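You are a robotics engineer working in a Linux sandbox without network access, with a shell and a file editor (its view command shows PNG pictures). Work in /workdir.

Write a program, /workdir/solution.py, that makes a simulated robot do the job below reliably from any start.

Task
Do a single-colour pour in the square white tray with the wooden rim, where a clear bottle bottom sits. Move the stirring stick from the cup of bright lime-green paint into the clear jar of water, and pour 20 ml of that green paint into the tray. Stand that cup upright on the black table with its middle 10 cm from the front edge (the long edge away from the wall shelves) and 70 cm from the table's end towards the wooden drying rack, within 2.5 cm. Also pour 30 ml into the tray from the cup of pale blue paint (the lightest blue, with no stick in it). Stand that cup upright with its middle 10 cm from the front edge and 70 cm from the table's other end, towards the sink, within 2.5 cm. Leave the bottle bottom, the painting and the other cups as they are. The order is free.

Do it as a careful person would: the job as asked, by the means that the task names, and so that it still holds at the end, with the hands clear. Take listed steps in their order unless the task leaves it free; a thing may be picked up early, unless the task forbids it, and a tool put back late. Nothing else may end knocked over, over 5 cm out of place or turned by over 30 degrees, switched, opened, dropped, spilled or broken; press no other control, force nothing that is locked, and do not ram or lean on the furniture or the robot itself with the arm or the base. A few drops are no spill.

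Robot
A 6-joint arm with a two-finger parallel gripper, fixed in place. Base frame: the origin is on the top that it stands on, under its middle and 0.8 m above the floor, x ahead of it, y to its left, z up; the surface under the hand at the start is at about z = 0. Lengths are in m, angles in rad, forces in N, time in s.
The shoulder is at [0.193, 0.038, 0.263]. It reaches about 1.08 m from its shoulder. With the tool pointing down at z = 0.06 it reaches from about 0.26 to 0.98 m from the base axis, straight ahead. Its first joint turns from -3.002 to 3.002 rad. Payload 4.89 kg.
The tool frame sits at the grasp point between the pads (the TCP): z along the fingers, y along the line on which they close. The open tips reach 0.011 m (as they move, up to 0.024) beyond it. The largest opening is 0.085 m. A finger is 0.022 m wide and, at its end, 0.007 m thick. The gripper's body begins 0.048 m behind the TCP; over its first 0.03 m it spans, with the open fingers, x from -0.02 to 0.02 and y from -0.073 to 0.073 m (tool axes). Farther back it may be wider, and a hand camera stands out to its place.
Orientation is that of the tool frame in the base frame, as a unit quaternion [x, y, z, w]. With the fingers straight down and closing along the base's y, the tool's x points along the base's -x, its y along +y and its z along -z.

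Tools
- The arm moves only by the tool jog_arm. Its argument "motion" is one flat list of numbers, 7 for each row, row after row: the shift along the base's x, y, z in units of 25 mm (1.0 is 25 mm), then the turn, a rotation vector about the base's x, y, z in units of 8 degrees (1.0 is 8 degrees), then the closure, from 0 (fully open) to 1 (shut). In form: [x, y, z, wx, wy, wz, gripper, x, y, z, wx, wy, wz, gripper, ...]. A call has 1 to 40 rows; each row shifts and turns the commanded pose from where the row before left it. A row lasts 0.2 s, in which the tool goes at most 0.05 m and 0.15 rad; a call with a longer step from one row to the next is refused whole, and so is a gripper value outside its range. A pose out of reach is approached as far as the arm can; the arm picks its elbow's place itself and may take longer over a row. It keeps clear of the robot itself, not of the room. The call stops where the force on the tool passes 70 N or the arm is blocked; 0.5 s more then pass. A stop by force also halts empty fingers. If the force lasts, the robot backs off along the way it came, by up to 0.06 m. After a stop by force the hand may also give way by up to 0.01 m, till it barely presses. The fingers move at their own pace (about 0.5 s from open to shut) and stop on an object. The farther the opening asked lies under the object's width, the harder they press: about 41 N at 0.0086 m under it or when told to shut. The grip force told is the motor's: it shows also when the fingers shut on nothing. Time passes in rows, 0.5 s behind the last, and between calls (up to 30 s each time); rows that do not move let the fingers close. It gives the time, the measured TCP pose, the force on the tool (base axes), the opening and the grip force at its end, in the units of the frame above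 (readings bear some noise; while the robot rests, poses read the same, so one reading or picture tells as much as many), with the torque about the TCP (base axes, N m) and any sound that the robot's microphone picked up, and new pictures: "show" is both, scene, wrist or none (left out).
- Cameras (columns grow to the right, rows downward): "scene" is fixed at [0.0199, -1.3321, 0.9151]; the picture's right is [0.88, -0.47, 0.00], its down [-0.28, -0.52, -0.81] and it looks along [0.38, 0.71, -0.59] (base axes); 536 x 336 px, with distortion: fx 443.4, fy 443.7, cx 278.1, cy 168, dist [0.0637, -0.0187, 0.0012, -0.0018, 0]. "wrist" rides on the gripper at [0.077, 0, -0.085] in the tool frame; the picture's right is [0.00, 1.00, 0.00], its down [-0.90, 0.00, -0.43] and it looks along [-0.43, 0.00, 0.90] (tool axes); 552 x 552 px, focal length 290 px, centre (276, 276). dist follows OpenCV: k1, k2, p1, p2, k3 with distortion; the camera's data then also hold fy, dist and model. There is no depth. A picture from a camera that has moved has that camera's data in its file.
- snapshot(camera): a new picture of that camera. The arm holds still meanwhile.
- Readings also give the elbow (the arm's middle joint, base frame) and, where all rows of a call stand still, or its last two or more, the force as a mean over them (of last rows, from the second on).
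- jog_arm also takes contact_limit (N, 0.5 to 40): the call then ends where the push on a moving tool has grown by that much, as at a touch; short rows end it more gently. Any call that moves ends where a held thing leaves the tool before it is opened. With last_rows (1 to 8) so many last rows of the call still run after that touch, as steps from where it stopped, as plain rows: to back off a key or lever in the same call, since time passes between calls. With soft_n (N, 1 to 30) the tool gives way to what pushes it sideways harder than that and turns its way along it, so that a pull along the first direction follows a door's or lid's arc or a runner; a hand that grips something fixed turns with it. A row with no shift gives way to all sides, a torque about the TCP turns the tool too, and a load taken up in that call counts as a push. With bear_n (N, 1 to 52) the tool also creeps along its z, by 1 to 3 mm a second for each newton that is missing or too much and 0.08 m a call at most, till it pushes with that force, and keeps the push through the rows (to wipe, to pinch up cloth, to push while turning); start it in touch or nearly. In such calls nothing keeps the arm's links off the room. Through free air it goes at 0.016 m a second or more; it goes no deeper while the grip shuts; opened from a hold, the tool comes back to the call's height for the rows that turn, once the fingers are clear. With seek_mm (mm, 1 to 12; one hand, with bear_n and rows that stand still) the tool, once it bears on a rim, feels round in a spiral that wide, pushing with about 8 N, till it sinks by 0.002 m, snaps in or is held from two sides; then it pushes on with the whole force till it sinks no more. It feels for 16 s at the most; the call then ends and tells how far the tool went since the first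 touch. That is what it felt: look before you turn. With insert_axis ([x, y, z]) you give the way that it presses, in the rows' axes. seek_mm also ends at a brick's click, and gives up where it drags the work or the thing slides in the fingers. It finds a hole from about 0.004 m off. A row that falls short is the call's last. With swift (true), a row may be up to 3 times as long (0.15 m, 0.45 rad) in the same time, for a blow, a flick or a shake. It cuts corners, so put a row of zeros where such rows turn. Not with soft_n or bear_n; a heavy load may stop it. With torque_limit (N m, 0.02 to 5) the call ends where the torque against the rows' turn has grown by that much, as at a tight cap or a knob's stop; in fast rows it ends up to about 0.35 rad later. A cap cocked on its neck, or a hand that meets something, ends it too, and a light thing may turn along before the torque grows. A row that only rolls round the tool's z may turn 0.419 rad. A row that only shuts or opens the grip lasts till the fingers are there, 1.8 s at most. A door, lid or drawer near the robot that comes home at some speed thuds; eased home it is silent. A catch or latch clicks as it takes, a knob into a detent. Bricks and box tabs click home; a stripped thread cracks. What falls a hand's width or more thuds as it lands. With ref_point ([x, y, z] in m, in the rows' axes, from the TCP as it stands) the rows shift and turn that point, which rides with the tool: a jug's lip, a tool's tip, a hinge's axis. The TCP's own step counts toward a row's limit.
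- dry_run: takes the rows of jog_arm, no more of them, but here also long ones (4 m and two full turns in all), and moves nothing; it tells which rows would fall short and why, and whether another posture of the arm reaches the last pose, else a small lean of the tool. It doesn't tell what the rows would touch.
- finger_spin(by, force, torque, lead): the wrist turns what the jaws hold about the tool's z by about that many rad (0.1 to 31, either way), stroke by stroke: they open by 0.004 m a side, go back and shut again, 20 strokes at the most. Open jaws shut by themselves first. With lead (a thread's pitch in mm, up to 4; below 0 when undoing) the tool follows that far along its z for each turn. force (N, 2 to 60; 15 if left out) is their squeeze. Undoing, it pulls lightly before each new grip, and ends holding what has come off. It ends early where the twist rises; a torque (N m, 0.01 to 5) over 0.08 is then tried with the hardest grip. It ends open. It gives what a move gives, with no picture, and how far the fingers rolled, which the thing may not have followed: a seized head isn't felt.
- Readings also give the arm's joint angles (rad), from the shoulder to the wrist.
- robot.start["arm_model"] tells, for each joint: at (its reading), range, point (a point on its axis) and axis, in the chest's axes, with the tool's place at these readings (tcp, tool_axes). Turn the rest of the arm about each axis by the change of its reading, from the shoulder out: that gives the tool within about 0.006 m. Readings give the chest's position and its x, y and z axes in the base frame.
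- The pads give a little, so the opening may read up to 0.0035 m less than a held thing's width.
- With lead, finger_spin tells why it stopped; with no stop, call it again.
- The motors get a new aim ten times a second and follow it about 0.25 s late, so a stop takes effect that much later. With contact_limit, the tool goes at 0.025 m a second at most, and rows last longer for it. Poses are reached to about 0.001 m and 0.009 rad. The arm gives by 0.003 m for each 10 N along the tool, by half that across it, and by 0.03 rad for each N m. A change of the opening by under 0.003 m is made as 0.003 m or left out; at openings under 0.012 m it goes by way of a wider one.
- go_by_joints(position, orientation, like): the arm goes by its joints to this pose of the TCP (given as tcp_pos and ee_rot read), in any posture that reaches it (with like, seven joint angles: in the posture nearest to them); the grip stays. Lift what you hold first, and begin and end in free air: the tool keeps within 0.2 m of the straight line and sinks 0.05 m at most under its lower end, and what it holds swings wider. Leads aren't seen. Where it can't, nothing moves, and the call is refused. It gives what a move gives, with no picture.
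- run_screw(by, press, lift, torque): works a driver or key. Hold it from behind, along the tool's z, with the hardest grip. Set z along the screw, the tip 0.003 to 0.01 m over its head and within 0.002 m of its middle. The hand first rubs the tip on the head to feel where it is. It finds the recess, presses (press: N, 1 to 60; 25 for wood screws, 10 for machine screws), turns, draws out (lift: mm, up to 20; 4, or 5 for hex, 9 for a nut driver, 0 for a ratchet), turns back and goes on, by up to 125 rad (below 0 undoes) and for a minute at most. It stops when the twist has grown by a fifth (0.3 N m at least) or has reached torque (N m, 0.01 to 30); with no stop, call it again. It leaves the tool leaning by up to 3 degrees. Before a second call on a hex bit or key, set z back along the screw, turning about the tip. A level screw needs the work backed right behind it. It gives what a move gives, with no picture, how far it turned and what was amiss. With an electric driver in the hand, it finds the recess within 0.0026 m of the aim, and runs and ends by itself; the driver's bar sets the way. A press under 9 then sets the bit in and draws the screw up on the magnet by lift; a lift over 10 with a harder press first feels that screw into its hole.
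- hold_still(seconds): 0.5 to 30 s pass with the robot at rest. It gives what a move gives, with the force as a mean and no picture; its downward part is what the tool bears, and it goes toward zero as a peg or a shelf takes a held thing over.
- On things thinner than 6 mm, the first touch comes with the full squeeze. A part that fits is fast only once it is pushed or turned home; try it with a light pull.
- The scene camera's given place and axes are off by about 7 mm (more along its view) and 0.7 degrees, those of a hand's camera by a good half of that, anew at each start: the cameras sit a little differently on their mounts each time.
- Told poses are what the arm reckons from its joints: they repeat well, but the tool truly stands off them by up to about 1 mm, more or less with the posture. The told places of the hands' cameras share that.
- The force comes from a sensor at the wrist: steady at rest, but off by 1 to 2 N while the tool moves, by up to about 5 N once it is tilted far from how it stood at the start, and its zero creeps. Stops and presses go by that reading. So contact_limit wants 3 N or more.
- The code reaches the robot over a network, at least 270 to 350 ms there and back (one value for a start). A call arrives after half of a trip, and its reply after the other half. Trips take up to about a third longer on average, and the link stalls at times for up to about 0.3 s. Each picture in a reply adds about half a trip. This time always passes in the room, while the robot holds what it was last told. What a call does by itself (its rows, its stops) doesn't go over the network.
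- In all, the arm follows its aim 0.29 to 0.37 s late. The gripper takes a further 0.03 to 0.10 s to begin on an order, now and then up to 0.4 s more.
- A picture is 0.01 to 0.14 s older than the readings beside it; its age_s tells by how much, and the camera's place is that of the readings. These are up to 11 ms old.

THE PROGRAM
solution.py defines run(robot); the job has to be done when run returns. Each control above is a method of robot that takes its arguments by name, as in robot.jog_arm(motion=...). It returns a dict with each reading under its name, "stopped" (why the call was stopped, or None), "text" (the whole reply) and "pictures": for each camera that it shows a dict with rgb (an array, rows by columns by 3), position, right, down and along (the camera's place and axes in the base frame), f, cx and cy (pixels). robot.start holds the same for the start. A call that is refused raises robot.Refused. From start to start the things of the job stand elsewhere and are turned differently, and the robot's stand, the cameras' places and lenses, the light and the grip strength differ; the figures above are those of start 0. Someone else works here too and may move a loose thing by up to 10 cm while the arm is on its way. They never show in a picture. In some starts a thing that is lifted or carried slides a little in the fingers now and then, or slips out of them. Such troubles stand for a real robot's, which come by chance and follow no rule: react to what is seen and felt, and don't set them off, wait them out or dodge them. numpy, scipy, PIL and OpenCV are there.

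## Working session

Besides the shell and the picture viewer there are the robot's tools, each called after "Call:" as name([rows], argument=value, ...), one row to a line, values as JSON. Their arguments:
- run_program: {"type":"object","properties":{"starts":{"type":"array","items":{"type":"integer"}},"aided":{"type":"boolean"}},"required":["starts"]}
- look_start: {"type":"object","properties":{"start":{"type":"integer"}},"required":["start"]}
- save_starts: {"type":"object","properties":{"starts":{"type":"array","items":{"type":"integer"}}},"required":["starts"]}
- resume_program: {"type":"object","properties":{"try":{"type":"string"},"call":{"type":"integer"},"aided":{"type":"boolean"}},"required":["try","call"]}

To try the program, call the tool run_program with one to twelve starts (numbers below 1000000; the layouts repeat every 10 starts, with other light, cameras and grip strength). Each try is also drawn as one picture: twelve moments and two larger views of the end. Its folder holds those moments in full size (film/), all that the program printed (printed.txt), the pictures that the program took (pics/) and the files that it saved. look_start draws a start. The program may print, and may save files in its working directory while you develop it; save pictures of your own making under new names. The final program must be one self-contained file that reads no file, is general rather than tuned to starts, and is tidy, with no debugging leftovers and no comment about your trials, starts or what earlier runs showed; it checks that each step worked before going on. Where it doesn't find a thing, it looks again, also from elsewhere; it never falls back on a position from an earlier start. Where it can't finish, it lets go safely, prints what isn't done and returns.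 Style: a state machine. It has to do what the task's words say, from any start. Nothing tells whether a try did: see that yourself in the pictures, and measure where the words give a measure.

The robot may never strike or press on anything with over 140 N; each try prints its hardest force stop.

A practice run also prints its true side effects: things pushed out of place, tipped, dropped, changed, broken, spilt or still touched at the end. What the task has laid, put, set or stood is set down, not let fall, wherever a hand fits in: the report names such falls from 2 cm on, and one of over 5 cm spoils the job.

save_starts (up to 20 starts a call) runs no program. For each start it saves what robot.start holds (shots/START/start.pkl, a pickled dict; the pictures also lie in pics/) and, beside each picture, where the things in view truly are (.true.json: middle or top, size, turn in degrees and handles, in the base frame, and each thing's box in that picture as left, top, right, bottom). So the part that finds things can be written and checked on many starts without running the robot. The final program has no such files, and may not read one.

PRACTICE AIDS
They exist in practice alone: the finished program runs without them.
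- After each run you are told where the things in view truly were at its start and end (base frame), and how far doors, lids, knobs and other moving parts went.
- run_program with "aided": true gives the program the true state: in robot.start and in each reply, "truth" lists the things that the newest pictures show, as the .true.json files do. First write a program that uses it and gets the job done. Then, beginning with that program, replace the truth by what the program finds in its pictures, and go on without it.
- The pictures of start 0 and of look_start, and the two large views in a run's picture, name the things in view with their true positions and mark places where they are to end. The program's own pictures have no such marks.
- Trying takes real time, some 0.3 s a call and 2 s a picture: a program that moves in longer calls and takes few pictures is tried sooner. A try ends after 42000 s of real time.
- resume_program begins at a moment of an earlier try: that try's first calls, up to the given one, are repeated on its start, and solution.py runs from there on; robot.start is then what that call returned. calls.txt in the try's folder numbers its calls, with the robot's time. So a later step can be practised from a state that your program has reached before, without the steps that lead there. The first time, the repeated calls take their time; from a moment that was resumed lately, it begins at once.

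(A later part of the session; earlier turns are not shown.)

```bash
cd /workdir; cat dev/p4_job.py
```

```text
from p3_scene import *  # dev


# ---------------------------------------------------------------- ways to hold things

STICK_GAP = 0.025       # the opening with which the stick is approached and let go
STICK_OVERLAP = 0.015   # how much of its bare end the pads cover
GRIP_HEIGHT = 0.059     # of the TCP over a cup's foot
FIRM_GRIP = 11.0        # N on a cup
CARRY_HEIGHT = 0.135    # of what hangs from the hand over the table
POUR_HEIGHT = 0.068     # of the tilted cup's lowest point
RAISED = (CARRY_HEIGHT - POUR_HEIGHT) * UP
LANDING = 0.088         # from the tray's middle to where the paint lands
FIRST_TILT, LAST_TILT = 42 * DEG, 100 * DEG


def stick_frame(stick):
    """A pose at the stick's top, with z along it and y through its flat faces."""
    width = unit(np.cross(UP, stick.down))
    return make_pose(stick.top, np.column_stack([width, np.cross(stick.down, width), stick.down]))


def stick_spheres(grip):
    """The stick in the tool's axes; grip is the tool's pose in the stick's frame."""
    points = apply(np.linalg.inv(grip), np.outer(np.linspace(0.02, STICK_LENGTH - 0.005, 6), UP))
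    return np.column_stack([points, np.full(len(points), 0.006)])


def stick_grips():
    """Poses of the tool in the stick's frame that pinch its bare end by the flat faces, the straightest first."""
    for swing in np.array([0, 15, -15, 30, -30]) * DEG:
        for flip in (0, np.pi):
            axes = turn([0, swing, 0]) @ turn([0, 0, flip])
            back = tip_reach(0) + 0.008 * abs(np.sin(swing))
            yield make_pose(STICK_OVERLAP * UP - back * axes[:, 2], axes)


def jar_paths(jar, grip, room):
    """Clear paths that lower the held stick, leaning a little, till its foot is just over the jar's floor."""
    for side in np.arange(0, 360, 15) * DEG:
        up = leaning(side, 12 * DEG)
        foot = at_height(jar, JAR_FLOOR + 0.006) - 0.02 * heading(side)
        low = stick_frame(Stick(foot + STICK_LENGTH * up, -up)) @ grip
        path = straight(shifted(low, CARRY_HEIGHT * UP), low)
        if room.clearance(path, hand_spheres(STICK_GAP)) > 0.01:
            yield path


class CupHold:
    """A cup between the fingers. Its frame lies under its foot, with x towards the lip that pours."""

    def __init__(self, pitch):
        self.grip = make_pose(GRIP_HEIGHT * UP, tool_axes(0, pitch))

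    def cup_pose(self, tool_pose):
        return tool_pose @ np.linalg.inv(self.grip)

    def upright(self, foot, yaw):
        return make_pose(foot, turn(yaw * UP)) @ self.grip

    def tilted(self, landing, yaw, tilt):
        """The tool's pose that has the lip over the landing point."""
        axes = turn(yaw * UP) @ turn([0, tilt, 0])
        lip = np.array([RIM_MIDDLE, 0, CUP_HEIGHT])
        drop = max(0, (axes @ (lip - [CUP_FOOT, 0, 0]))[2])
        return make_pose(at_height(landing, POUR_HEIGHT + drop) - axes @ lip, axes) @ self.grip

    def outline(self, tool_pose):
        rings = [(RIM_OUTER + 0.003) * circle(24) + CUP_HEIGHT * UP, (CUP_FOOT + 0.003) * circle(24)]
        return apply(self.cup_pose(tool_pose), np.concatenate(rings))

    def spheres(self):
        """The hand and the cup, in the tool's axes."""
        rings = [(radius - 0.008) * circle(10) + z * UP for radius, z in ((0.025, 0.006), (0.03, 0.04), (0.036, 0.074))]
        centres = apply(np.linalg.inv(self.grip), np.concatenate(rings))
        return np.concatenate([hand_spheres(2 * RIM_INNER), np.column_stack([centres, np.full(len(centres), 0.008)])])

    def standing_yaws(self, place, room):
        """Headings with which the open hand can go down round a cup at this place, the freest first."""
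        options = []
        for yaw in np.arange(0, 360, 7.5) * DEG:
            path = straight(self.upright(at_height(place, CARRY_HEIGHT), yaw), self.upright(place, yaw))
            gap = room.clearance(path, hand_spheres(FULL_GAP), floor=0)
            if gap > 0.002:
                options.append((min(gap, 0.02) - 0.001 * abs(abs(wrap(yaw - azimuth(place))) - 50 * DEG), yaw))
        return [yaw for _, yaw in sorted(options, reverse=True)]

    def pour_spots(self, tray, room, taken):
        """Landing points and headings along the tray's diagonals that the arm can pour at, far from those taken."""
        def closeness(landing):
            return -round(min((flat_distance(landing, other) for other in taken), default=0), 1)

        tool = self.spheres()
        for skew in np.array([0, 15, -15, 30, -30]) * DEG:
            for landing in sorted(tray.corners(LANDING), key=closeness):
                if all(flat_distance(landing, other) > 1.8 * LANDING for other in taken):
                    for yaw in azimuth(tray.place - landing) + skew + np.array([0, np.pi]):
                        path = [self.tilted(landing, yaw, tilt) for tilt in np.linspace(0, LAST_TILT, 21)]
                        if room.clearance([shifted(path[0], RAISED), *path], tool) > 0.008:
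                            yield landing, yaw


# ---------------------------------------------------------------- measuring what is poured

@dataclass(frozen=True)
class Manner:
    """How a paint runs from the cup."""
    pace: float         # the rate of tilting that keeps it running slowly
    after_run: float    # what still reaches the tray once the cup swings back
    lag: float          # and for how many seconds its flow adds to that
    least: float        # the least that a new start of the flow brings


THIN = Manner(pace=0.3 * DEG, after_run=0.0, lag=0.5, least=4.5)
THICK = Manner(pace=0.45 * DEG, after_run=1.5, lag=0.8, least=4.0)


class Gauge:
    """Tells how much has been poured from one cup.

    Thin paint lies flat in the tilting cup, so its shoreline there reads steadily and tells the amount.
    Thick paint smears the cup, but spreads evenly in the tray, so its puddle's area tells it.
    """

    def __init__(self):
        self.manner, self.lean = None, np.zeros(3)
        self.full_readings, self.readings = [], []

    def _in_cup(self, view, held):
        volume, lean = paint_in_cup(view, held, self.lean)
        self.lean = np.clip((self.lean + lean) / 2, -4 * DEG, 4 * DEG)
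        print(f"      level {volume:.1f} lean {np.degrees(lean[:2]).round(1)}", end="")  # dev
        return volume

    def read(self, view, held, puddle):
        """The amount poured, from a view of the held cup and the puddle's area."""
        print(f"      area {puddle * 1e4:.1f} rim {held.score:.2f}", end="")  # dev
        if self.manner is None:
            if puddle < 0.0003 or not self.full_readings:
                self.full_readings.append(self._in_cup(view, held))
                return 0.0
            scatter = np.mean(np.abs(self.full_readings - np.median(self.full_readings)))
            self.manner = THIN if scatter < 1.8 else THICK
            print(f"  thin {self.manner is THIN} scatter {scatter:.2f} full {np.median(self.full_readings):.1f}", end="")  # dev
        self.readings.append(np.median(self.full_readings) - self._in_cup(view, held) if self.manner is THIN
                             else 1e6 * PUDDLE_DEPTH * puddle)
        return float(max(self.readings[-1], np.median(self.readings[-3:])))


# ---------------------------------------------------------------- the state machine

@dataclass(eq=False)
class Chore:
    """A part of the job: what it asks, the state that begins it, and how it stands."""
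    wording: str
    first_state: object
    done: bool = False
    troubles: int = 0


@dataclass(eq=False)
class Portion:
    """One paint: which cup, how much, and where it is to stand."""
    name: str
    choose: object
    volume: float
    gauge: object
    towards_sink: bool
    poured: float = 0.0
    measured_out: bool = False
    puddle: object = None
    cup: object = None


class Job:
    """Each state is a method that does one step, checks it and returns the next state."""

    PATIENCE = 6

    def __init__(self, robot):
        self.arm = Arm(robot)
        self.scene = Scene(self.arm)
        self.surveying = self.chore = Chore("finding the things", self.survey)
        self.moving_stick = Chore("moving the stick into the jar", self.pick_stick)
        portions = (Portion("green", lime_green, GREEN_ML, Gauge(), towards_sink=False),
                    Portion("pale blue", pale_blue, BLUE_ML, Gauge(), towards_sink=True))
        self.portions = {Chore(f"pouring from the {portion.name} cup and standing it in its place", self.pick_cup): portion
                         for portion in portions}
        self.reviewing = Chore("the last look at the result", self.review)
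        self.chores = [self.surveying, self.moving_stick, *self.portions, self.reviewing]
        self.hold = self.stick_grip = None
        self.landing = self.yaw = self.tilt = None      # of the pour that is under way

    @property
    def portion(self):
        return self.portions[self.chore]

    def run(self):
        state = self.choose_chore
        while state:
            print(f"[{self.arm.reading['time']:.0f}] {state.__name__}")  # dev
            try:
                state = state()
            except Trouble as trouble:
                print(f"{state.__name__}: {trouble}")
                self.chore.troubles += 1
                state = self.recover if self.chore.troubles < self.PATIENCE + 4 else self.report

    def choose_chore(self):
        for chore in self.chores if self.surveying.done else [self.surveying]:
            if not chore.done and chore.troubles < self.PATIENCE:
                self.chore = chore
                return chore.first_state
        return self.report

    def survey(self):
        self.scene.survey()
        views = self.scene.find_jar() + self.scene.find_cup(lime_green)[1]
        calibrate(self.scene.lens, self.scene.overviews + views, [cup.place for cup in self.scene.cups])
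        self.scene.measure_table()
        print("  table", self.scene.table, "lens", np.round(self.scene.lens.error * 1000, 1))  # dev
        self.surveying.done = True
        return self.choose_chore

    # The stick.

    def pick_stick(self):
        arm, scene = self.arm, self.scene
        cup, _ = scene.find_cup(lime_green)
        print("  green", cup)  # dev
        if cup.stick is None:
            return self.check_stick
        frame, tool = stick_frame(cup.stick), hand_spheres(STICK_GAP)
        for grip in stick_grips():
            pinch = frame @ grip
            near = shifted(pinch, -0.06 * pinch[:3, 2])
            out = shifted(pinch, -0.06 * cup.stick.down)
            lift = straight(pinch, out) + straight(out, shifted(out, (CARRY_HEIGHT - 0.05) * UP))
            if (scene.room(cup).clearance(straight(near, pinch) + lift, tool) > 0.005
                    and next(jar_paths(scene.jar, grip, scene.room(scene.jar)), None)
                    and (path := arm.route(near, scene.room(), hand_spheres(FULL_GAP)))):
                break
        else:
            raise Trouble("the stick can't be reached")
        arm.follow(path)
        self.check_cup_unmoved(cup)
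        arm.set_gap(STICK_GAP)
        arm.follow([pinch], step=0.008)
        arm.set_gap(0)
        self.stick_grip = grip
        arm.follow(lift, step=0.012)
        print("  stick gap", arm.gap, arm.squeeze)  # dev
        if not self.holds_stick():
            raise Trouble("the fingers have missed the stick")
        cup.stick, cup.bare = None, True
        return self.put_stick

    def check_cup_unmoved(self, cup):
        fit = fit_rim(self.scene.snap(), cup.place)
        print("  cup again", fit and np.round(1000 * (fit[0] - cup.place), 1))  # dev
        if fit is None or flat_distance(fit[0], cup.place) > 0.005:
            raise Trouble("the cup has been moved")
        cup.place = fit[0]

    def holds_stick(self):
        return self.stick_grip is not None and self.arm.gap > 0.001

    def check_stick_held(self):
        """Looks at the stick in the fingers and notes how it lies there now; returns the view."""
        view, pose = self.scene.snap(), self.arm.pose
        if not self.holds_stick():
            raise Trouble("the stick is not in the fingers")
        frame = pose @ np.linalg.inv(self.stick_grip)
        stick = stick_in_hand(view, frame)
        print("  held stick", self.arm.gap, stick and np.round([stick.score, *apply(np.linalg.inv(frame), stick.foot)], 4))  # dev
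        if stick:
            swing = np.arcsin(stick.down @ frame[:3, 0])
            self.stick_grip = make_pose(np.zeros(3), turn([0, -swing, 0])) @ self.stick_grip
        return view

    def put_stick(self):
        arm, scene = self.arm, self.scene
        for _ in range(4):
            tool = np.concatenate([hand_spheres(0), stick_spheres(self.stick_grip)])
            paths = list(jar_paths(scene.jar, self.stick_grip, scene.room(scene.jar)))
            paths.sort(key=lambda path: np.abs(arm.kinematics.joints(path[0]) - arm.joints).sum())
            descent, path = next(((descent, path) for descent in paths
                                  if (path := arm.route(descent[0], scene.room(), tool, 0.008))), (None, None))
            if path is None:
                raise Trouble("the jar can't be reached")
            arm.follow(path, step=0.03, step_turn=0.1)
            aimed, grip = scene.jar, self.stick_grip
            jar = scene.jar_near([self.check_stick_held()], aimed, 0.14, 0.35)
            print("  jar again", jar is not None and jar - aimed)  # dev
            if jar is None:
                raise Trouble("the jar is not under the stick")
            scene.jar = jar
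            feet = [apply(np.linalg.inv(g), STICK_LENGTH * UP) for g in (grip, self.stick_grip)]
            if flat_distance(jar, aimed) < 0.007 and np.linalg.norm(feet[0] - feet[1]) < 0.01:
                break
        else:
            raise Trouble("the stick does not come to hang over the jar")
        arm.follow([shifted(descent[-1], 0.015 * UP)], step=0.012)
        touched = arm.touch(shifted(descent[-1], -0.004 * UP), 3)
        print("  stick down", touched, arm.pose[2, 3] - descent[-1][2, 3])  # dev
        self.open_and_rise()
        return self.check_stick

    def check_stick(self):
        stick = stick_in_jar(self.scene.find_jar(), self.scene.jar)
        print("  stick in jar", stick)  # dev
        if stick is None:
            raise Trouble("the stick does not show in the jar")
        self.moving_stick.done = True
        return self.choose_chore

    # The cups.

    def goal(self, portion):
        table = self.scene.table
        return table.point(table.length - FROM_END if portion.towards_sink else FROM_END, FROM_FRONT)

    def pour_spots(self, hold):
        portion, tray = self.portion, self.scene.tray
        taken = [apply(tray.frame, other.puddle.landing) for other in self.portions.values()
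                 if other is not portion and other.puddle]
        for landing, yaw in hold.pour_spots(tray, self.scene.room(portion.cup), taken):
            if portion.poured < 1 or flat_distance(landing, apply(tray.frame, portion.puddle.landing)) < 0.03:
                yield landing, yaw

    def pick_cup(self):
        arm, scene, portion = self.arm, self.scene, self.portion
        portion.cup = cup = scene.find_cup(portion.choose)[0]
        print("  cup", cup)  # dev
        if cup.stick:
            raise Trouble("there is a stick in the cup")
        room, tool = scene.room(cup), hand_spheres(FULL_GAP)
        for hold in map(CupHold, np.array([50, 45, 55, 40, 60]) * DEG):
            if hold.standing_yaws(self.goal(portion), room) and (portion.measured_out or next(self.pour_spots(hold), None)):
                yaw, path = next(((yaw, path) for yaw in hold.standing_yaws(cup.place, room) if (path := arm.route(
                    hold.upright(at_height(cup.place, 0.09), yaw), scene.room(), tool))), (None, None))
                if path:
                    break
        else:
            raise Trouble("the cup can't be reached")
        arm.follow(path)
        print("  yaw", np.degrees(wrap(yaw - azimuth(scene.table.along))), hold.grip[:3, 2])  # dev
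        self.check_cup_unmoved(cup)
        arm.follow([hold.upright(at_height(cup.place, 0.07), yaw), hold.upright(cup.place, yaw)], step=0.012)
        arm.set_gap(2 * RIM_INNER - 0.0055)
        self.tighten()
        self.hold = hold
        self.check_cup_held()
        arm.follow([shifted(arm.aim, CARRY_HEIGHT * UP)], step=0.012)
        self.check_cup_held()
        return self.stand_cup if portion.measured_out else self.find_tray

    def tighten(self):
        """Closes the fingers by small steps till they hold the thin cup firmly."""
        for _ in range(3):
            if self.arm.squeeze < FIRM_GRIP:
                self.arm.set_gap(self.arm.asked_gap - 0.0032)
                print("  grip", self.arm.asked_gap, self.arm.gap, self.arm.squeeze)  # dev

    def holds_cup(self):
        return self.hold is not None and self.arm.squeeze > 3

    def see_held_cup(self):
        """A view with the held cup masked out, and that cup as it shows there."""
        view, pose = self.scene.snap(), self.arm.pose
        held = held_cup(view, self.hold.cup_pose(pose))
        if held is None or not self.holds_cup():
            raise Trouble("the cup is not in the fingers as it was taken")
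        self.tighten()
        view.hide(self.hold.outline(pose))
        return view, held

    def check_cup_held(self):
        """Looks at the cup in the fingers and notes how it lies there now; returns the view."""
        view, held = self.see_held_cup()
        print("  held cup", self.arm.gap, self.arm.squeeze, np.round(1000 * apply(np.linalg.inv(self.hold.cup_pose(self.arm.pose)), held.pose[:3, 3]), 1), round(held.score, 2))  # dev
        self.hold.grip = np.linalg.inv(held.pose) @ self.arm.pose
        return view

    def carry(self, goals):
        """Carries the upright cup to the first of these (label, pose) pairs that it can; returns the label."""
        room, tool = self.scene.room(self.portion.cup), self.hold.spheres()
        for label, pose in goals:
            if room.clearance([pose], tool) > 0.008 and (path := self.arm.level_route(self.arm.aim, pose, room, tool)):
                self.arm.follow(path, step=0.03, step_turn=0.1)
                return label
        raise Trouble("there is no way to carry the cup")

    def find_tray(self):
        scene, hold = self.scene, self.hold
        now = azimuth(hold.cup_pose(self.arm.aim)[:3, 0])
        yaws = sorted(np.arange(0, 360, 15) * DEG, key=lambda yaw: abs(wrap(yaw - now)))
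        for distance in (0.25, 0.3, 0.22):
            yaw = self.carry((yaw, hold.upright(at_height(scene.tray.place - distance * heading(yaw), CARRY_HEIGHT + 0.03), yaw))
                             for yaw in yaws)
            tray = find_tray([self.check_cup_held()], scene.tray.place, 0.3)
            print("  tray", tray)  # dev
            if tray:
                tray.yaw = scene.tray.yaw + wrap(4 * (tray.yaw - scene.tray.yaw)) / 4
                scene.tray = tray
                return self.aim_cup
            yaws = [other for other in yaws if abs(wrap(other - yaw)) > 40 * DEG]
        raise Trouble("the tray was not found")

    def aim_cup(self):
        """Carries the cup over a corner of the tray and tilts it as far as is sure to leave the paint inside."""
        hold = self.hold
        self.landing, self.yaw = self.carry((spot, shifted(hold.tilted(*spot, 0), RAISED)) for spot in self.pour_spots(hold))
        self.portion.puddle, self.tilt = Puddle(apply(np.linalg.inv(self.scene.tray.frame), self.landing)), 0.0
        print("  pour", self.landing, np.degrees(wrap(self.yaw - azimuth(self.scene.tray.place - self.landing))), self.portion.puddle.landing)  # dev
        self.check_cup_held()
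        self.swing(FIRST_TILT, 0.08)
        return self.pour

    def swing(self, tilt, step_turn):
        self.arm.follow([self.hold.tilted(self.landing, self.yaw, between) for between in np.linspace(self.tilt, tilt, 12)],
                        0.012, step_turn)
        self.tilt = tilt

    def measure(self):
        portion, (view, held) = self.portion, self.see_held_cup()
        return portion.gauge.read(view, held, portion.puddle.area(view, self.scene.tray, portion.cup))

    def pour(self):
        """Tilts the cup on slowly, till what is poured and what will still follow make up the amount."""
        portion, flow, span = self.portion, 0.0, 2.0
        while self.tilt < LAST_TILT:
            manner, left = portion.gauge.manner or THICK, portion.volume - portion.poured
            if left < manner.after_run + (manner.lag + span / 2) * flow or (flow < 0.2 and left < manner.least - 1):
                break
            clock = self.arm.reading["time"]
            if portion.gauge.manner is None:
                self.swing(self.tilt + (3 if self.tilt < 53 * DEG else 1.2) * DEG, 0.15)
            else:
                self.swing(self.tilt + (flow < 1.6) * manner.pace * min(span, 2.5), 0.15)
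            before, portion.poured = portion.poured, self.measure()
            span = self.arm.reading["time"] - clock
            flow = max(0.0, (portion.poured - before) / span)
            print(f"    {clock + span:.1f} tilt {np.degrees(self.tilt):.1f} poured {portion.poured:.1f} flow {flow:.2f}")  # dev
        return self.check_amount

    def check_amount(self):
        """Swings the cup back, measures once the paint has come to rest, and pours on if too little has run."""
        portion, reached, readings = self.portion, self.tilt, []
        for back in np.array([12, 14, 16, 18]) * DEG:
            self.swing(reached - back, 0.1)
            readings.append(self.measure())
            print()  # dev
        portion.poured = float(np.median(readings[1:]))
        print("  poured", np.round(readings, 1))  # dev
        if portion.volume - portion.poured > (portion.gauge.manner or THICK).least and reached < LAST_TILT:
            self.swing(reached, 0.04)
            return self.pour
        portion.measured_out = True
        self.swing(0, 0.08)
        self.arm.follow([shifted(self.arm.aim, RAISED)], step=0.02)
        return self.stand_cup

    def stand_cup(self):
        """Stands the held cup in its place; after much trouble, back where it was taken from."""
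        arm, hold, cup = self.arm, self.hold, self.portion.cup
        place = self.goal(self.portion) if self.chore.troubles < self.PATIENCE else cup.place
        yaw = self.carry((yaw, hold.upright(at_height(place, CARRY_HEIGHT), yaw))
                         for yaw in hold.standing_yaws(place, self.scene.room(cup)))
        self.check_cup_held()
        arm.follow([hold.upright(at_height(place, 0.01), yaw)], step=0.015)
        touched = arm.touch(hold.upright(at_height(place, -0.01), yaw), 4)
        print("  set down", touched, np.round(1000 * (hold.cup_pose(arm.pose)[:3, 3] - place), 1))  # dev
        if not touched:
            raise Trouble("the cup does not meet the table")
        cup.place = place
        self.open_and_rise()
        return self.check_cup

    def check_cup(self):
        portion = self.portion
        fit = fit_rim(self.scene.snap(), portion.cup.place)
        if fit is None:
            self.scene.inspect(portion.cup)
        else:
            portion.cup.place = fit[0]
        print("  stands", np.round(1000 * (portion.cup.place - self.goal(portion)), 1), self.goal(portion))  # dev
        if not self.in_place(portion):
            raise Trouble("the cup stands off its place")
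        self.chore.done = portion.measured_out
        return self.choose_chore

    def in_place(self, portion):
        return flat_distance(portion.cup.place, self.goal(portion)) < 0.6 * PLACE_TOLERANCE

    # Getting free, and the end.

    def open_and_rise(self):
        arm = self.arm
        arm.set_gap(STICK_GAP if arm.gap < 0.04 else FULL_GAP)
        self.hold = self.stick_grip = None
        arm.rise(min(TRAVEL_HEIGHT, arm.aim[2, 3] + 0.1))
        arm.set_gap(FULL_GAP)

    def recover(self):
        """Brings the hand up and clear; what it still holds is then taken to its place."""
        arm = self.arm
        if self.chore.troubles > self.PATIENCE + 1 and (self.holds_cup() or self.holds_stick()):
            return self.let_go
        if self.holds_cup():
            cup = self.hold.cup_pose(arm.aim)
            arm.follow([self.hold.upright(at_height(cup[:3, 3], CARRY_HEIGHT), azimuth(cup[:3, 1]) - np.pi / 2)], 0.012, 0.08)
            return self.stand_cup
        if self.holds_stick():
            arm.rise(CARRY_HEIGHT + STICK_LENGTH + 0.03)
            self.scene.find_jar(load=stick_spheres(self.stick_grip))
            return self.put_stick
        self.open_and_rise()
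        return self.choose_chore

    def let_go(self):
        """Lowers what is held till it rests on something, and only then opens the fingers."""
        self.arm.touch(make_pose(at_height(self.arm.aim[:3, 3], 0.03), self.arm.aim[:3, :3]), 4)
        self.open_and_rise()
        return self.choose_chore

    def review(self):
        """Looks once more at the cups that are in their places, since someone may have moved one."""
        for chore, portion in self.portions.items():
            if chore.done:
                self.scene.inspect(portion.cup)
                print("  review", np.round(1000 * (portion.cup.place - self.goal(portion)), 1))  # dev
                if not self.in_place(portion):
                    chore.done = False
                    raise Trouble(f"the {portion.name} cup is no longer in its place")
        self.reviewing.done = True
        return self.choose_chore

    def report(self):
        for chore in self.chores:
            if not chore.done:
                print(f"Not done: {chore.wording}.")
        for portion in self.portions.values():
            print(f"Poured about {portion.poured:.0f} of {portion.volume:.0f} ml of the {portion.name} paint.")


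def run(robot):
    Job(robot).run()
```

```bash
cd /workdir; cat dev/p2_vision.py
```

```text
from p1_core import *  # dev


# ---------------------------------------------------------------- pictures

class Lens:
    """The hand camera's error on its mount: a shift and a turn in its own axes."""

    def __init__(self):
        self.error = np.zeros(6)


class View:
    """A picture of the hand camera, with the fingers masked out."""

    def __init__(self, picture, lens, gap=FULL_GAP):
        self.rgb = picture["rgb"].astype(np.float32)
        self.lens, self.focal = lens, picture["f"]
        self.centre = np.array([picture["cx"], picture["cy"]]) - 0.5
        self.told_place = np.array(picture["position"], float)
        self.told_axes = Rotation.from_matrix(
            np.column_stack([picture["right"], picture["down"], picture["along"]])).as_matrix()
        self.brightness = np.log(self.rgb.mean(2) + 25)
        self.open = self._unhidden(gap)

    def _unhidden(self, gap):
        mask = np.ones(self.rgb.shape[:2], np.uint8)
        tip, half = tip_reach(gap), gap / 2
        boxes = [[(x, y, z) for x in (-0.02, 0.02) for y in (-0.05, 0.05) for z in (-0.052, -0.06)]]
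        for side in (-1, 1):
            for rings in (((tip, 0.011, 0, 0.007), (tip - 0.037, 0.011, 0, 0.012)),
                          ((tip - 0.033, 0.016, 0, 0.022), (-0.06, 0.02, -0.01, 0.06))):
                boxes.append([(x, side * (half + y), z) for z, width, *ys in rings
                              for x in (-width, width) for y in ys])
        for box in boxes:
            local = (np.array(box) - CAMERA_PLACE) @ CAMERA_AXES
            corners = self.centre + self.focal * local[:, :2] / local[:, 2:]
            cv2.fillConvexPoly(mask, cv2.convexHull(corners.astype(np.int32)), 0)
        return cv2.erode(mask, np.ones((21, 21), np.uint8)).astype(np.float32)

    @property
    def place(self):
        return self.told_place + self.told_axes @ self.lens.error[:3]

    @property
    def axes(self):
        return self.told_axes @ turn(self.lens.error[3:])

    def pixels(self, points):
        local = (points - self.place) @ self.axes
        return self.centre + self.focal * local[..., :2] / np.maximum(local[..., 2:], 1e-3)

    def rays(self, pixels):
        flat = (pixels - self.centre) / self.focal
        return np.concatenate([flat, np.ones_like(flat[..., :1])], -1) @ self.axes.T

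    def on_level(self, pixels, z):
        """Where these pixels' rays meet the level plane at height z."""
        rays = self.rays(pixels)
        return self.place + rays * (z - self.place[2]) / np.minimum(rays[..., 2:], -1e-3)

    def pixel_size(self, point):
        return np.linalg.norm(point - self.place) / self.focal

    def sample(self, image, points):
        """An image of this view's size, read at a 2D array of points in the room."""
        pixels = np.clip(self.pixels(points), -1e4, 1e4).astype(np.float32)
        return cv2.remap(image, pixels[..., 0], pixels[..., 1], cv2.INTER_LINEAR)

    def relative_to(self, pose):
        """The same picture with its camera told in another frame, and nothing masked."""
        view, inverse = copy(self), np.linalg.inv(pose)
        view.told_place, view.told_axes = apply(inverse, self.told_place), inverse[:3, :3] @ self.told_axes
        view.open = np.ones_like(self.open)
        return view

    def hide(self, points):
        outline = cv2.convexHull(np.clip(self.pixels(points), -1e4, 1e4).astype(np.int32))
        cv2.fillConvexPoly(self.open, outline, 0)

    def shows(self, point, radius):
        return self.sample(self.open, point + radius * circle(24)[None]).mean() > 0.85


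def circle(count):
    return heading(np.arange(count) * 2 * np.pi / count)


def combinations(*ranges):
    return [part.ravel() for part in np.meshgrid(*ranges)]


def hue_and_saturation(rgb):
    hsv = cv2.cvtColor(np.asarray(rgb, np.float32).reshape(1, -1, 3), cv2.COLOR_RGB2HSV)
    return hsv[0, :, 0].reshape(rgb.shape[:-1]), hsv[0, :, 1].reshape(rgb.shape[:-1])


def soft_band(x, low, high, edge):
    """1 between low and high, falling to 0 over the edge's width outside."""
    return np.clip(np.minimum(x - low, high - x) / edge + 1, 0, 1)


def woodness(rgb):
    hue, saturation = hue_and_saturation(rgb)
    return (soft_band(hue, 24, 52, 10) * soft_band(saturation, 0.22, 0.62, 0.08)
            * soft_band(rgb.max(-1), 90, 256, 30)).astype(np.float32)


class Grid:
    """A square of level cells round a place, to which pictures are rectified."""

    def __init__(self, middle, half, cell):
        steps = np.arange(-half, half + cell / 2, cell)
        x, y = np.meshgrid(middle[0] + steps, middle[1] + steps)
        self.points, self.cell = np.stack([x, y, np.zeros_like(x)], -1), cell

    def rectify(self, view, image, z):
        return view.sample(image, self.points + UP * z)

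    def offsets(self, reach):
        steps = np.arange(-int(reach / self.cell), int(reach / self.cell) + 1) * self.cell
        return np.meshgrid(steps, steps)

    def peaks(self, score, least, apart):
        """Local maxima as (score, point), the best first."""
        tops = (score >= maximum_filter(score, int(2 * apart / self.cell) + 1)) & (score > least)
        found = []
        for i in np.argsort(-score[tops]):
            point = self.points[tops][i]
            if all(flat_distance(point, other) > apart for _, other in found):
                found.append((float(score[tops][i]), point))
        return found


def ring_evidence(view, grid, z, radius):
    """For each cell: how well the picture's edges follow a level circle round it, and how much shows."""
    image = cv2.GaussianBlur(grid.rectify(view, view.brightness, z), (0, 0), 0.6)
    shown = cv2.erode(grid.rectify(view, view.open, z), np.ones((5, 5), np.uint8))
    gx, gy = cv2.Sobel(image, cv2.CV_32F, 1, 0) / 8, cv2.Sobel(image, cv2.CV_32F, 0, 1) / 8
    norm = shown / (gx * gx + gy * gy + 0.03 ** 2)
    x, y = grid.offsets(radius + 4 * grid.cell)
    ring = np.exp(-0.5 * ((np.hypot(x, y) - radius) / (0.7 * grid.cell)) ** 2)
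    ring, angle = ring / ring.sum(), np.arctan2(y, x)
    score = (cv2.filter2D((gx * gx - gy * gy) * norm, -1, ring * np.cos(2 * angle))
             + cv2.filter2D(2 * gx * gy * norm, -1, ring * np.sin(2 * angle)))
    return score, cv2.filter2D(shown, -1, ring, borderType=cv2.BORDER_CONSTANT)


def pooled_evidence(views, grid, z, radius, slack):
    """Ring evidence averaged over the views that show each cell well; each may be off by the slack."""
    total, weight = 0, 0
    for view in views:
        score, shown = ring_evidence(view, grid, z, radius)
        offset = grid.points + UP * z - view.place
        distance = np.linalg.norm(offset, axis=-1)
        trust = (shown > 0.8) * soft_band(-offset[..., 2] / distance, 0.7, 1, 0.25) * (0.5 / distance) ** 2
        total = total + trust * maximum_filter(score, 2 * round(slack / grid.cell) + 1)
        weight = weight + trust
    return total / (weight + 0.15)


# ---------------------------------------------------------------- cups

@dataclass(eq=False)
class Cup:
    place: np.ndarray
    hue: float
    saturation: float
    whiteness: float            # of its rim
    stick: object = None
    bare: bool = False          # known to hold no stick


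def rim_pixels(view, place):
    """Pixels on the bright line of the rim of a cup that stands near this place."""
    centre, spokes = at_height(place, CUP_HEIGHT), circle(48)
    width = max(0.001, 0.8 * view.pixel_size(centre))
    radii = RIM_MIDDLE + width * np.linspace(-8, 8, 65)
    points = centre + radii[:, None, None] * spokes
    white = gaussian_filter1d(view.sample(view.rgb.min(2), points), 2.5, axis=0)
    ridge = white[8:-8] - np.maximum(white[:-16], white[16:])
    best = ridge[8:-8].argmax(0) + 8
    columns = np.arange(len(spokes))
    good = (ridge[best, columns] > 15) & (view.sample(view.open, points).min(0) > 0.5)
    return view.pixels(points[best + 8, columns][good])


def rim_misfit(view, pixels, place):
    """How far, in pixels, these rim pixels lie off the rim of a cup at this place."""
    points = view.on_level(pixels, CUP_HEIGHT)
    return (np.hypot(*(points[:, :2] - place[:2]).T) - RIM_MIDDLE) / view.pixel_size(at_height(place, CUP_HEIGHT))


def fit_rim(view, place):
    """A cup's place as one view has it, with the rim's pixels; None if no rim shows there."""
    centre = at_height(place, CUP_HEIGHT)
    if not view.shows(centre, RIM_OUTER):
        return None
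    grid = Grid(place, 0.055, max(0.001, 0.7 * view.pixel_size(centre)))
    score = ring_evidence(view, grid, CUP_HEIGHT, RIM_MIDDLE)[0]
    score[np.linalg.norm(grid.points - at_height(place, 0), axis=-1) > 0.012] = -1
    place = rough = grid.points.reshape(-1, 3)[score.argmax()]
    for _ in range(2):
        pixels = rim_pixels(view, place)
        if len(pixels) < 16:
            break
        fit = least_squares(lambda xy: rim_misfit(view, pixels, xy), place[:2], loss="cauchy", f_scale=0.4)
        place = at_height(fit.x, 0)
        pixels = pixels[np.abs(fit.fun) < max(1.0, 0.001 / view.pixel_size(centre))]
    if len(pixels) >= 18:
        return place, pixels
    return (rough, np.empty((0, 2))) if score.max() > 0.55 else None


def inside_colour(view, place):
    """The colour inside a cup, leaving out what glare has bleached."""
    radii = np.linspace(0.012, 0.028, 6)[:, None, None]
    inside = view.sample(view.rgb, at_height(place, CUP_HEIGHT) + radii * circle(36)).reshape(-1, 3)
    saturation = hue_and_saturation(inside)[1]
    return np.median(inside[saturation >= 0.6 * np.percentile(saturation, 80)], axis=0)


def rim_whiteness(view, place):
    radii = np.linspace(RIM_INNER - 0.001, RIM_OUTER + 0.001, 5)[:, None, None]
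    return np.percentile(view.sample(view.rgb.min(2), at_height(place, CUP_HEIGHT) + radii * circle(36)).max(0), 30)


def find_cups(views, middle, half):
    """The upright cups that these views show round a place."""
    grid = Grid(middle, half, 0.002)
    cups = []
    for _, place in grid.peaks(pooled_evidence(views, grid, CUP_HEIGHT, RIM_MIDDLE, 0.004), 0.4, 0.055):
        fits = [(view, fit[0]) for view in views if (fit := fit_rim(view, place))]
        if fits:
            weights = [view.pixel_size(spot) ** -3 for view, spot in fits]
            colour = np.average([inside_colour(view, spot) for view, spot in fits], axis=0, weights=weights)
            hue, saturation = hue_and_saturation(colour)
            whiteness = np.median([rim_whiteness(view, spot) for view, spot in fits])
            if whiteness > 105 and np.isfinite(hue):
                cups.append(Cup(np.average([spot for _, spot in fits], axis=0, weights=weights),
                                float(hue), float(saturation), float(whiteness)))
    return cups


def calibrate(lens, views, places):
    """Finds the camera's error on its mount, so that all views agree on where the cups stand."""
    sightings = [(i, view, fit[1]) for i, place in enumerate(places) for view in views
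                 if (fit := fit_rim(view, place))]

    def misfit(x):
        lens.error = x[:6] / 1000
        spots = x[6:].reshape(-1, 2) / 1000
        rims = [rim_misfit(view, pixels, spots[i]) for i, view, pixels in sightings]
        return np.concatenate([*rims, x[:3] / 3, x[3:6] / 6, (spots - np.array(places)[:, :2]).ravel()])

    guess = np.concatenate([lens.error, np.array(places)[:, :2].ravel()]) * 1000
    lens.error = least_squares(misfit, guess, loss="soft_l1", f_scale=0.7).x[:6] / 1000


# ---------------------------------------------------------------- a cup in the hand

class Edges:
    """How sharply a picture's colours change across closed curves in the room."""

    def __init__(self, view, blur):
        image = cv2.GaussianBlur(np.log(view.rgb + 25), (0, 0), blur)
        gx, gy = (cv2.Sobel(image, cv2.CV_32F, *order) * blur / 8 for order in ((1, 0), (0, 1)))
        self.view, self.tensor = view, np.dstack([(gx * gx).mean(2), (gx * gy).mean(2), (gy * gy).mean(2)])

    def along(self, curves, half_step, weights=1):
        """For each curve a score from 0 to 1; a change of half_step counts half."""
        pixels = self.view.pixels(curves).astype(np.float32)
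        tangent = np.roll(pixels, 1, -2) - np.roll(pixels, -1, -2)
        length = np.linalg.norm(tangent, axis=-1) + 1e-6
        tx, ty = np.moveaxis(tangent, -1, 0) / length
        xx, xy, yy = np.moveaxis(cv2.remap(self.tensor, pixels[..., 0], pixels[..., 1], cv2.INTER_LINEAR), -1, 0)
        step = np.sqrt(np.maximum(xx * ty * ty - 2 * xy * tx * ty + yy * tx * tx, 0))
        return np.sum(step / (step + half_step) * length * weights, -1) / (np.sum(length * weights, -1) + 1e-6)


@dataclass
class HeldCup:
    """A cup's pose in the room, and its rim's width between the fingers as a share of the free width."""
    pose: np.ndarray
    squash: float
    score: float


def held_cup(view, expected):
    """The held cup, which may have slid since it had the expected pose, or None."""
    local, best = view.relative_to(expected), np.array([0, 0, 0, 0.93])
    for blur, step, counts in ((2.5, 0.0018, (7, 2, 7, 0)), (1.2, 0.0006, (3, 2, 3, 2)), (0.8, 0.0002, (3, 2, 3, 2))):
        trials = best + step * np.column_stack(combinations(*(np.arange(-n, n + 1) for n in counts))) * [1, 1, 2, 25]
        ovals = circle(48) * np.insert(np.ones((len(trials), 1, 2)), 1, trials[:, None, 3], axis=2)
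        edges, centres = Edges(local, blur), trials[:, None, :3] + CUP_HEIGHT * UP
        score = np.mean([edges.along(centres + radius * ovals, 0.05) for radius in (RIM_INNER, RIM_OUTER)], axis=0)
        best = trials[score.argmax()]
    cup = HeldCup(expected @ make_pose(best[:3], np.eye(3)), best[3], float(score.max()))
    return cup if cup.score > 0.35 else None


def volume_below(up, level):
    """The volume in a cup under the plane of points p with p . up = level, in the cup's axes."""
    share = (np.arange(100) + 0.5) / 100
    z, radius = CUP_FLOOR + share * (CUP_HEIGHT - CUP_FLOOR), CUP_INNER_FOOT + share * (RIM_INNER - CUP_INNER_FOOT)
    chord = np.clip((z * up[2] - level) / (np.hypot(*up[:2]) + 1e-9) / radius, -1, 1)
    return 1e6 * (CUP_HEIGHT - CUP_FLOOR) * np.mean(radius ** 2 * (np.arccos(chord) - chord * np.sqrt(1 - chord ** 2)))


def capacity(tilt):
    """The volume that reaches the lip of a cup with this tilt."""
    up = leaning(np.pi, tilt)
    return volume_below(up, up @ [RIM_INNER, 0, CUP_HEIGHT])


def shorelines(up, levels, squash):
    """Where such planes meet a tilted cup's wall and floor."""
    low = CUP_INNER_FOOT * circle(72) + CUP_FLOOR * UP
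    rise = RIM_INNER * circle(72) * [1, squash, 1] + CUP_HEIGHT * UP - low
    depth = levels[:, None] - low @ up
    on_wall = low + np.clip(depth / (rise @ up + 1e-9), 0, 1)[..., None] * rise
    on_floor = low + depth[..., None] * at_height(up, 0) / (up[:2] @ up[:2])
    return np.where(depth[..., None] < 0, on_floor, on_wall)


def paint_in_cup(view, cup, lean):
    """The volume in a tilted cup by its paint's shoreline, and the cup's lean in the fingers, sought near this one."""
< truncated lines 328-329 >
... np.arange(-3, 3.1, 0.5), 0)) * DEG:
        pose = turned_about(cup.pose, apply(cup.pose, CUP_HEIGHT * UP), cup.pose[:3, :3] @ trial)
        up = pose[2, :3]
        lowest, lip = np.array([[CUP_INNER_FOOT, 0, CUP_FLOOR], [RIM_INNER, 0, CUP_HEIGHT]]) @ up
        levels = np.arange(lowest + 0.004, min(lowest + 0.045, lip + 0.007), 0.00015)
        if len(levels):
            lines = shorelines(up, levels, cup.squash)
            score = edges.along(apply(pose, lines), 0.02, lines[..., 2] < CUP_HEIGHT - 0.01)
            if score.max() > best[0]:
                best = (score.max(), volume_below(up, levels[score.argmax()]), trial)
    return best[1:]


# ---------------------------------------------------------------- sticks

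@dataclass
class Stick:
    """A stirring stick: its bare end, the way from there to its painted end, and how sure that is."""
    top: np.ndarray
    down: np.ndarray
    score: float = 0.0

    @property
    def foot(self):
        return self.top + STICK_LENGTH * self.down


def greenness(rgb):
    hue, saturation = hue_and_saturation(rgb)
    return (soft_band(hue, 80, 135, 15) * soft_band(saturation, 0.4, 1, 0.2)
            * soft_band(rgb.max(-1), 50, 256, 25)).astype(np.float32)


def line_contrast(view, image, tops, downs, stations, blur):
    """For each stick: an image's mean at these distances from its top, less its mean beside them."""
    points = tops[:, None] + np.array(stations)[:, None] * downs[:, None]
    across = unit(np.cross(downs, tops - view.place))[:, None] * 0.9 * STICK_WIDTH
    blurred = cv2.GaussianBlur(image * view.open, (0, 0), max(0.6, blur / view.pixel_size(tops.mean(0))))
    on, left, right = (view.sample(blurred, points + side * across).mean(1) for side in (0, -1, 1))
    return on - (left + right) / 2


def best_stick(views, tops, downs, bare=1.0, painted=0.0, blur=0.002):
    """The candidate whose bare end and green length, weighed as given, the views bear out best."""
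    parts = ((bare, woodness, np.linspace(0.004, 0.02, 5), -0.004, 0.4),
             (painted, greenness, np.linspace(0.04, 0.11, 12), STICK_LENGTH + 0.005, 0.2))
    score = 0
    for view in views:
        for weight, likeness, stations, beyond, penalty in parts:
            if weight:
                image = likeness(view.rgb)
                score += weight * (line_contrast(view, image, tops, downs, stations, blur)
                                   - penalty * line_contrast(view, image, tops, downs, [beyond], blur))
    best = np.argmax(score)
    return Stick(tops[best], downs[best], float(score[best]) / len(views) / (bare + painted))


def stick_in_cup(views, place):
    """The stick that leans on the rim of the cup at this place, or None."""
    views = [view for view in views if view.shows(at_height(place, CUP_HEIGHT), RIM_OUTER)]
    if not views:
        return None
    side, lean = combinations(np.arange(0, 360, 2) * DEG, np.arange(14, 40) * DEG)
    up = leaning(side, lean)
    above_rim = STICK_LENGTH - (CUP_HEIGHT - 0.003) / np.cos(lean)
    tops = at_height(place, CUP_HEIGHT) + (RIM_INNER - 0.002) * heading(side) + up * above_rim[:, None]
    stick = best_stick(views, tops, -up)
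    return stick if stick.score > 0.2 else None


def stick_in_hand(view, frame):
    """The held stick, seen edge on, which may have swung between the pads out of this frame; or None."""
    swing, aside = combinations(np.arange(-30, 31) * DEG, np.arange(-2, 2.1, 0.5) * DEG)
    downs = turn(np.column_stack([aside, swing, 0 * swing]) @ frame[:3, :3].T) @ frame[:3, 2]
    stick = best_stick([view], np.tile(frame[:3, 3], (len(downs), 1)), downs, bare=0, painted=1, blur=0.0005)
    return stick if stick.score > 0.2 else None


def stick_in_jar(views, jar):
    """The stick that stands or leans in the jar, or None."""
    side, out, foot_side, foot_out = combinations(np.arange(0, 360, 8) * DEG, np.arange(0, 0.045, 0.006),
                                                  np.arange(0, 360, 20) * DEG, np.arange(0, 0.04, 0.009))
    feet = at_height(jar, JAR_FLOOR) + foot_out[:, None] * heading(foot_side)
    span = at_height(jar, JAR_FLOOR) + out[:, None] * heading(side) - feet
    span[:, 2] = np.sqrt(STICK_LENGTH ** 2 - np.sum(span ** 2, 1))
    stick = best_stick(views, feet + span, -span / STICK_LENGTH, painted=1)
    return stick if stick.score > 0.15 else None


# ---------------------------------------------------------------- the tray, the jar and the table

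@dataclass
class Tray:
    place: np.ndarray
    yaw: float

    @property
    def frame(self):
        return make_pose(self.place, turn(self.yaw * UP))

    def corners(self, reach):
        return [self.place + reach * heading(self.yaw + (45 + 90 * i) * DEG) for i in range(4)]


def find_tray(views, middle, half):
    """The square wooden rim with a light floor inside it, or None."""
    grid = Grid(middle, half, 0.003)
    wood, light, shown = 0, 0, 0.02
    for view in views:
        trust = grid.rectify(view, view.open, TRAY_HEIGHT)
        wood = wood + trust * grid.rectify(view, woodness(view.rgb), TRAY_HEIGHT)
        light = light + trust * grid.rectify(view, soft_band(view.rgb.max(2), 130, 256, 50), TRAY_HEIGHT)
        shown = shown + trust
    wood, light = (wood / shown).astype(np.float32), (light / shown).astype(np.float32)
    x, y = grid.offsets(1.6 * TRAY_HALF)
    best = (0.45, None)
    for yaw in np.arange(0, 90, 3) * DEG:
        out = np.maximum(np.abs(x * np.cos(yaw) + y * np.sin(yaw)), np.abs(y * np.cos(yaw) - x * np.sin(yaw)))
        rim, floor = soft_band(out, TRAY_HALF - 0.008, TRAY_HALF - 0.002, 0.003), 1.0 * (out < TRAY_HALF - 0.03)
        score = (cv2.filter2D(wood, -1, rim / rim.sum() - floor / floor.sum())
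                 * cv2.filter2D(light, -1, floor / floor.sum()))
        if score.max() > best[0]:
            best = (score.max(), Tray(grid.points.reshape(-1, 3)[score.argmax()], yaw))
    return best[1]


def find_jars(views, middle, half, cups, slack=0.002):
    """Places, the likeliest first, where the jar's rim and the edge of its water show together."""
    grid = Grid(middle, half, 0.002)
    water = np.max([pooled_evidence(views, grid, z, JAR_RADIUS - 0.004, slack)
                    for z in np.arange(0.044, 0.07, 0.006)], axis=0)
    score = 0.6 * water + 0.4 * pooled_evidence(views, grid, JAR_HEIGHT, JAR_RADIUS - 0.001, slack)
    for cup in cups:
        if cup.whiteness > 0.8 * np.median([other.whiteness for other in cups]):
            score[np.linalg.norm(grid.points - cup.place, axis=-1) < 0.06] = 0
    return grid.peaks(score, 0.2, 0.05)


def tint(rgb):
    """A colour without its brightness."""
    logs = np.log(rgb + 25.0)
    return logs - logs.mean(-1, keepdims=True)


def paint_votes(rgb, shown, bare, cup):
    """For each cell of the tray's floor: 1 where the cup's paint lies, down to -0.5 where it surely doesn't."""
    colour = cv2.cvtColor(np.float32([[[cup.hue, cup.saturation, 200]]]), cv2.COLOR_HSV2RGB)[0, 0]
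    strength, absorbed = tint(rgb) @ unit(tint(colour)), rgb[..., colour.argmin()]
    cast = np.percentile(strength[bare], 40)
    strength -= max(cast, cast / 2)     # the floor's bright parts lose some of their colour cast
    least = max(0.035, 0.11 * np.linalg.norm(tint(colour)), 0.2 * np.percentile(strength[shown], 98))
    paint = cv2.medianBlur((shown & (strength > least) & (absorbed < 250)).astype(np.uint8), 3)
    enclosed = cv2.morphologyEx(paint, cv2.MORPH_CLOSE, cv2.getStructuringElement(cv2.MORPH_ELLIPSE, (35, 35)), borderValue=0)
    bleached = (strength > 0.01) | (absorbed > 244)
    return np.select([paint > 0, ~shown | (enclosed > 0), bleached], [1.0, -0.02, -0.1], -0.5)


class Puddle:
    """Paint round a landing point, in the tray's frame.

    It is taken for a disc cut off by the walls and the bottle bottom, which fills in what glare or a wall hides.
    """

    def __init__(self, landing):
        self.landing, self.centre = landing, None

    def area(self, view, tray, cup):
        grid = Grid(np.zeros(3), TRAY_INNER_HALF, 0.00125)
        cells = grid.points + (TRAY_FLOOR + PUDDLE_DEPTH / 2) * UP
        radius, ahead = np.linalg.norm(grid.points, axis=-1), grid.points @ unit(self.landing)
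        floor = (radius > BOTTLE_FOOT) & (ahead > -0.04)
        sight = apply(np.linalg.inv(tray.frame), view.place) - cells
        at_rim = cells + sight * (TRAY_HEIGHT - cells[..., 2:]) / sight[..., 2:]
        rgb = view.sample(cv2.GaussianBlur(view.rgb, (0, 0), 0.8), apply(tray.frame, cells))
        shown = (floor & (view.sample(view.open, apply(tray.frame, cells)) > 0.99) & (radius > BOTTLE_FOOT + 0.004)
                 & (np.maximum(np.abs(at_rim), np.abs(cells))[..., :2].max(-1) < TRAY_INNER_HALF - 0.003))
        bare = shown & (ahead < 0.01)
        if bare.sum() < 100:
            raise Trouble("the tray's floor does not show")
        DBG.update(votes=paint_votes(rgb, shown, bare, cup)[floor], floor=floor, rgb=rgb, landing=self.landing, best=(0, 0, 0))  # dev
        return self._fit_disc(cells[floor], paint_votes(rgb, shown, bare, cup)[floor]) * grid.cell ** 2

    def _fit_disc(self, cells, votes):
        """The number of cells in the disc with the most votes; its centre moves only for good evidence."""
        best, count, found = 20, 0, None
        for centre in self.landing + np.column_stack(combinations(*[np.arange(-0.021, 0.022, 0.003)] * 2, 0)):
            rings = (np.hypot(*(cells - centre)[:, :2].T) / 0.00025).astype(int)
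            score = np.cumsum(np.bincount(rings, votes))
            if self.centre is not None:
                score -= 10000 * flat_distance(centre, self.centre)
            if score.max() > best:
                best, count, found = score.max(), np.sum(rings <= score.argmax()), centre
                DBG.update(best=(best, count, score.argmax() * 0.00025, (centre - self.landing)[:2]))  # dev
        if best > 800:
            self.centre = found
        return count


DBG = {}  # dev
# dev
# dev
def cloth_edges(view):
    """Points where the black cloth meets something lighter: place, outward direction and blur in m."""
    smooth = cv2.GaussianBlur(view.brightness, (0, 0), 1.0)
    gx, gy = cv2.Sobel(smooth, cv2.CV_32F, 1, 0) / 8, cv2.Sobel(smooth, cv2.CV_32F, 0, 1) / 8
    slope = np.hypot(gx, gy)
    rows, columns = np.nonzero((slope > 0.04) & (view.open > 0))
    pixels = np.column_stack([columns, rows]).astype(np.float32)
    normal = unit(np.column_stack([gx[rows, columns], gy[rows, columns]])).astype(np.float32)

    def beside(image, distance):
        spots = np.clip(pixels + distance * normal, 0, np.array(image.shape[::-1]) - 1.001)
        return map_coordinates(image, spots.T[::-1], order=1)

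    before, here, after = (beside(slope, d) for d in (-1, 0, 1))
    dark, light = beside(smooth, -4), np.minimum(beside(smooth, 4), beside(smooth, 8))
    good = (here > before) & (here >= after) & (dark < np.log(110)) & (light - dark > 0.2)
    pixels = (pixels + normal * (0.5 * (before - after) / (before - 2 * here + after - 1e-9))[:, None])[good]
    normal = normal[good]
    points = view.on_level(pixels, 0)
    tangent = unit(view.on_level(pixels + normal[:, ::-1] * [1, -1], 0) - points)
    across = view.on_level(pixels + normal, 0) - points
    across -= tangent * np.sum(across * tangent, 1, keepdims=True)
    near = np.linalg.norm(points - view.place, axis=1) < 1.8
    return points[near], azimuth(across[near]), np.linalg.norm(across[near], axis=1)


class Outline:
    """The cloth's edges in some views, in which the table's four sides are sought."""

    BIN = 0.004

    def __init__(self, views):
        self.points, self.outward, self.blur = (np.concatenate(part) for part in zip(*map(cloth_edges, views)))

    def _facing(self, angle):
        return np.abs(wrap(self.outward - angle)) < 9 * DEG

    def opposite_sides(self, angle, apart, inside, within=True):
        """The best pair of edges about this far apart round some points: votes and their two offsets."""
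        bins = np.arange(-2.2, 2.2, self.BIN)
        offsets = self.points @ heading(angle)
        high, low = (gaussian_filter1d(np.histogram(offsets[self._facing(side) & within], bins)[0] * 1.0, 1)
                     for side in (angle, angle + np.pi))
        middles, held = bins[:-1] + self.BIN / 2, np.array(inside) @ heading(angle)
        low[(middles > held.min() - 0.05) | (middles + apart < held.max() + 0.05)] = -1e9
        span, play = round(apart / self.BIN), round(0.03 / self.BIN)
        votes = np.sqrt(np.maximum(low[:-span], 0)) + np.sqrt(maximum_filter(high, 2 * play + 1)[span:])
        i = np.where(low[:-span] < 0, -1, votes).argmax()
        j = i + span - play + high[i + span - play:i + span + play + 1].argmax()
        return (low[i], high[j]), (middles[i], middles[j])

    def fit_side(self, angle, offset, may_turn, within=True):
        """Refines one side, given by its outward angle and offset: these two and its number of points."""
        for band in (0.012, 0.006):
            near = (self._facing(angle) & within
                    & (np.abs(self.points @ heading(angle) - offset) < band + self.blur))
            if near.sum() < 25:
                break
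            fit = least_squares(
                lambda x: (self.points[near] @ heading(angle + may_turn * x[0]) - x[1]) / (self.blur[near] + 0.001),
                [0, offset], loss="cauchy", f_scale=0.5)
            angle, offset = angle + may_turn * fit.x[0], fit.x[1]
        return angle, offset, int(near.sum())

    def front_edge(self, tray, inside):
        """The long side on whose half the tray lies: its outward angle and its offset, or None."""
        def strength(angle):
            return np.sqrt(np.maximum(self.opposite_sides(angle, TABLE_WIDTH, inside)[0], 0)).sum()

        angle = max(np.arange(0, 180, 0.5) * DEG, key=strength)
        low, high = self.opposite_sides(angle, TABLE_WIDTH, inside)[1]
        if tray.place @ heading(angle) < (low + high) / 2:
            angle, high = angle + np.pi, -low
        angle, offset, count = self.fit_side(angle, high, may_turn=True)
        return (angle, offset) if count >= 150 else None

    def table(self, front, inside):
        """The table behind this front edge, or None. Facing the wall, the rack is left and the sink right."""
        angle, offset = front
        depth = offset - self.points @ heading(angle)
        within = (depth > 0) & (depth < TABLE_WIDTH)
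        to_sink = angle + np.pi / 2
        low, high = self.opposite_sides(to_sink, TABLE_LENGTH, inside, within)[1]
        _, rack_end, rack_count = self.fit_side(to_sink + np.pi, -low, False, within)
        _, sink_end, sink_count = self.fit_side(to_sink, high, False, within)
        if min(rack_count, sink_count) < 25:
            return None
        return Table(offset * heading(angle) - rack_end * heading(to_sink), heading(to_sink), rack_end + sink_end)
```

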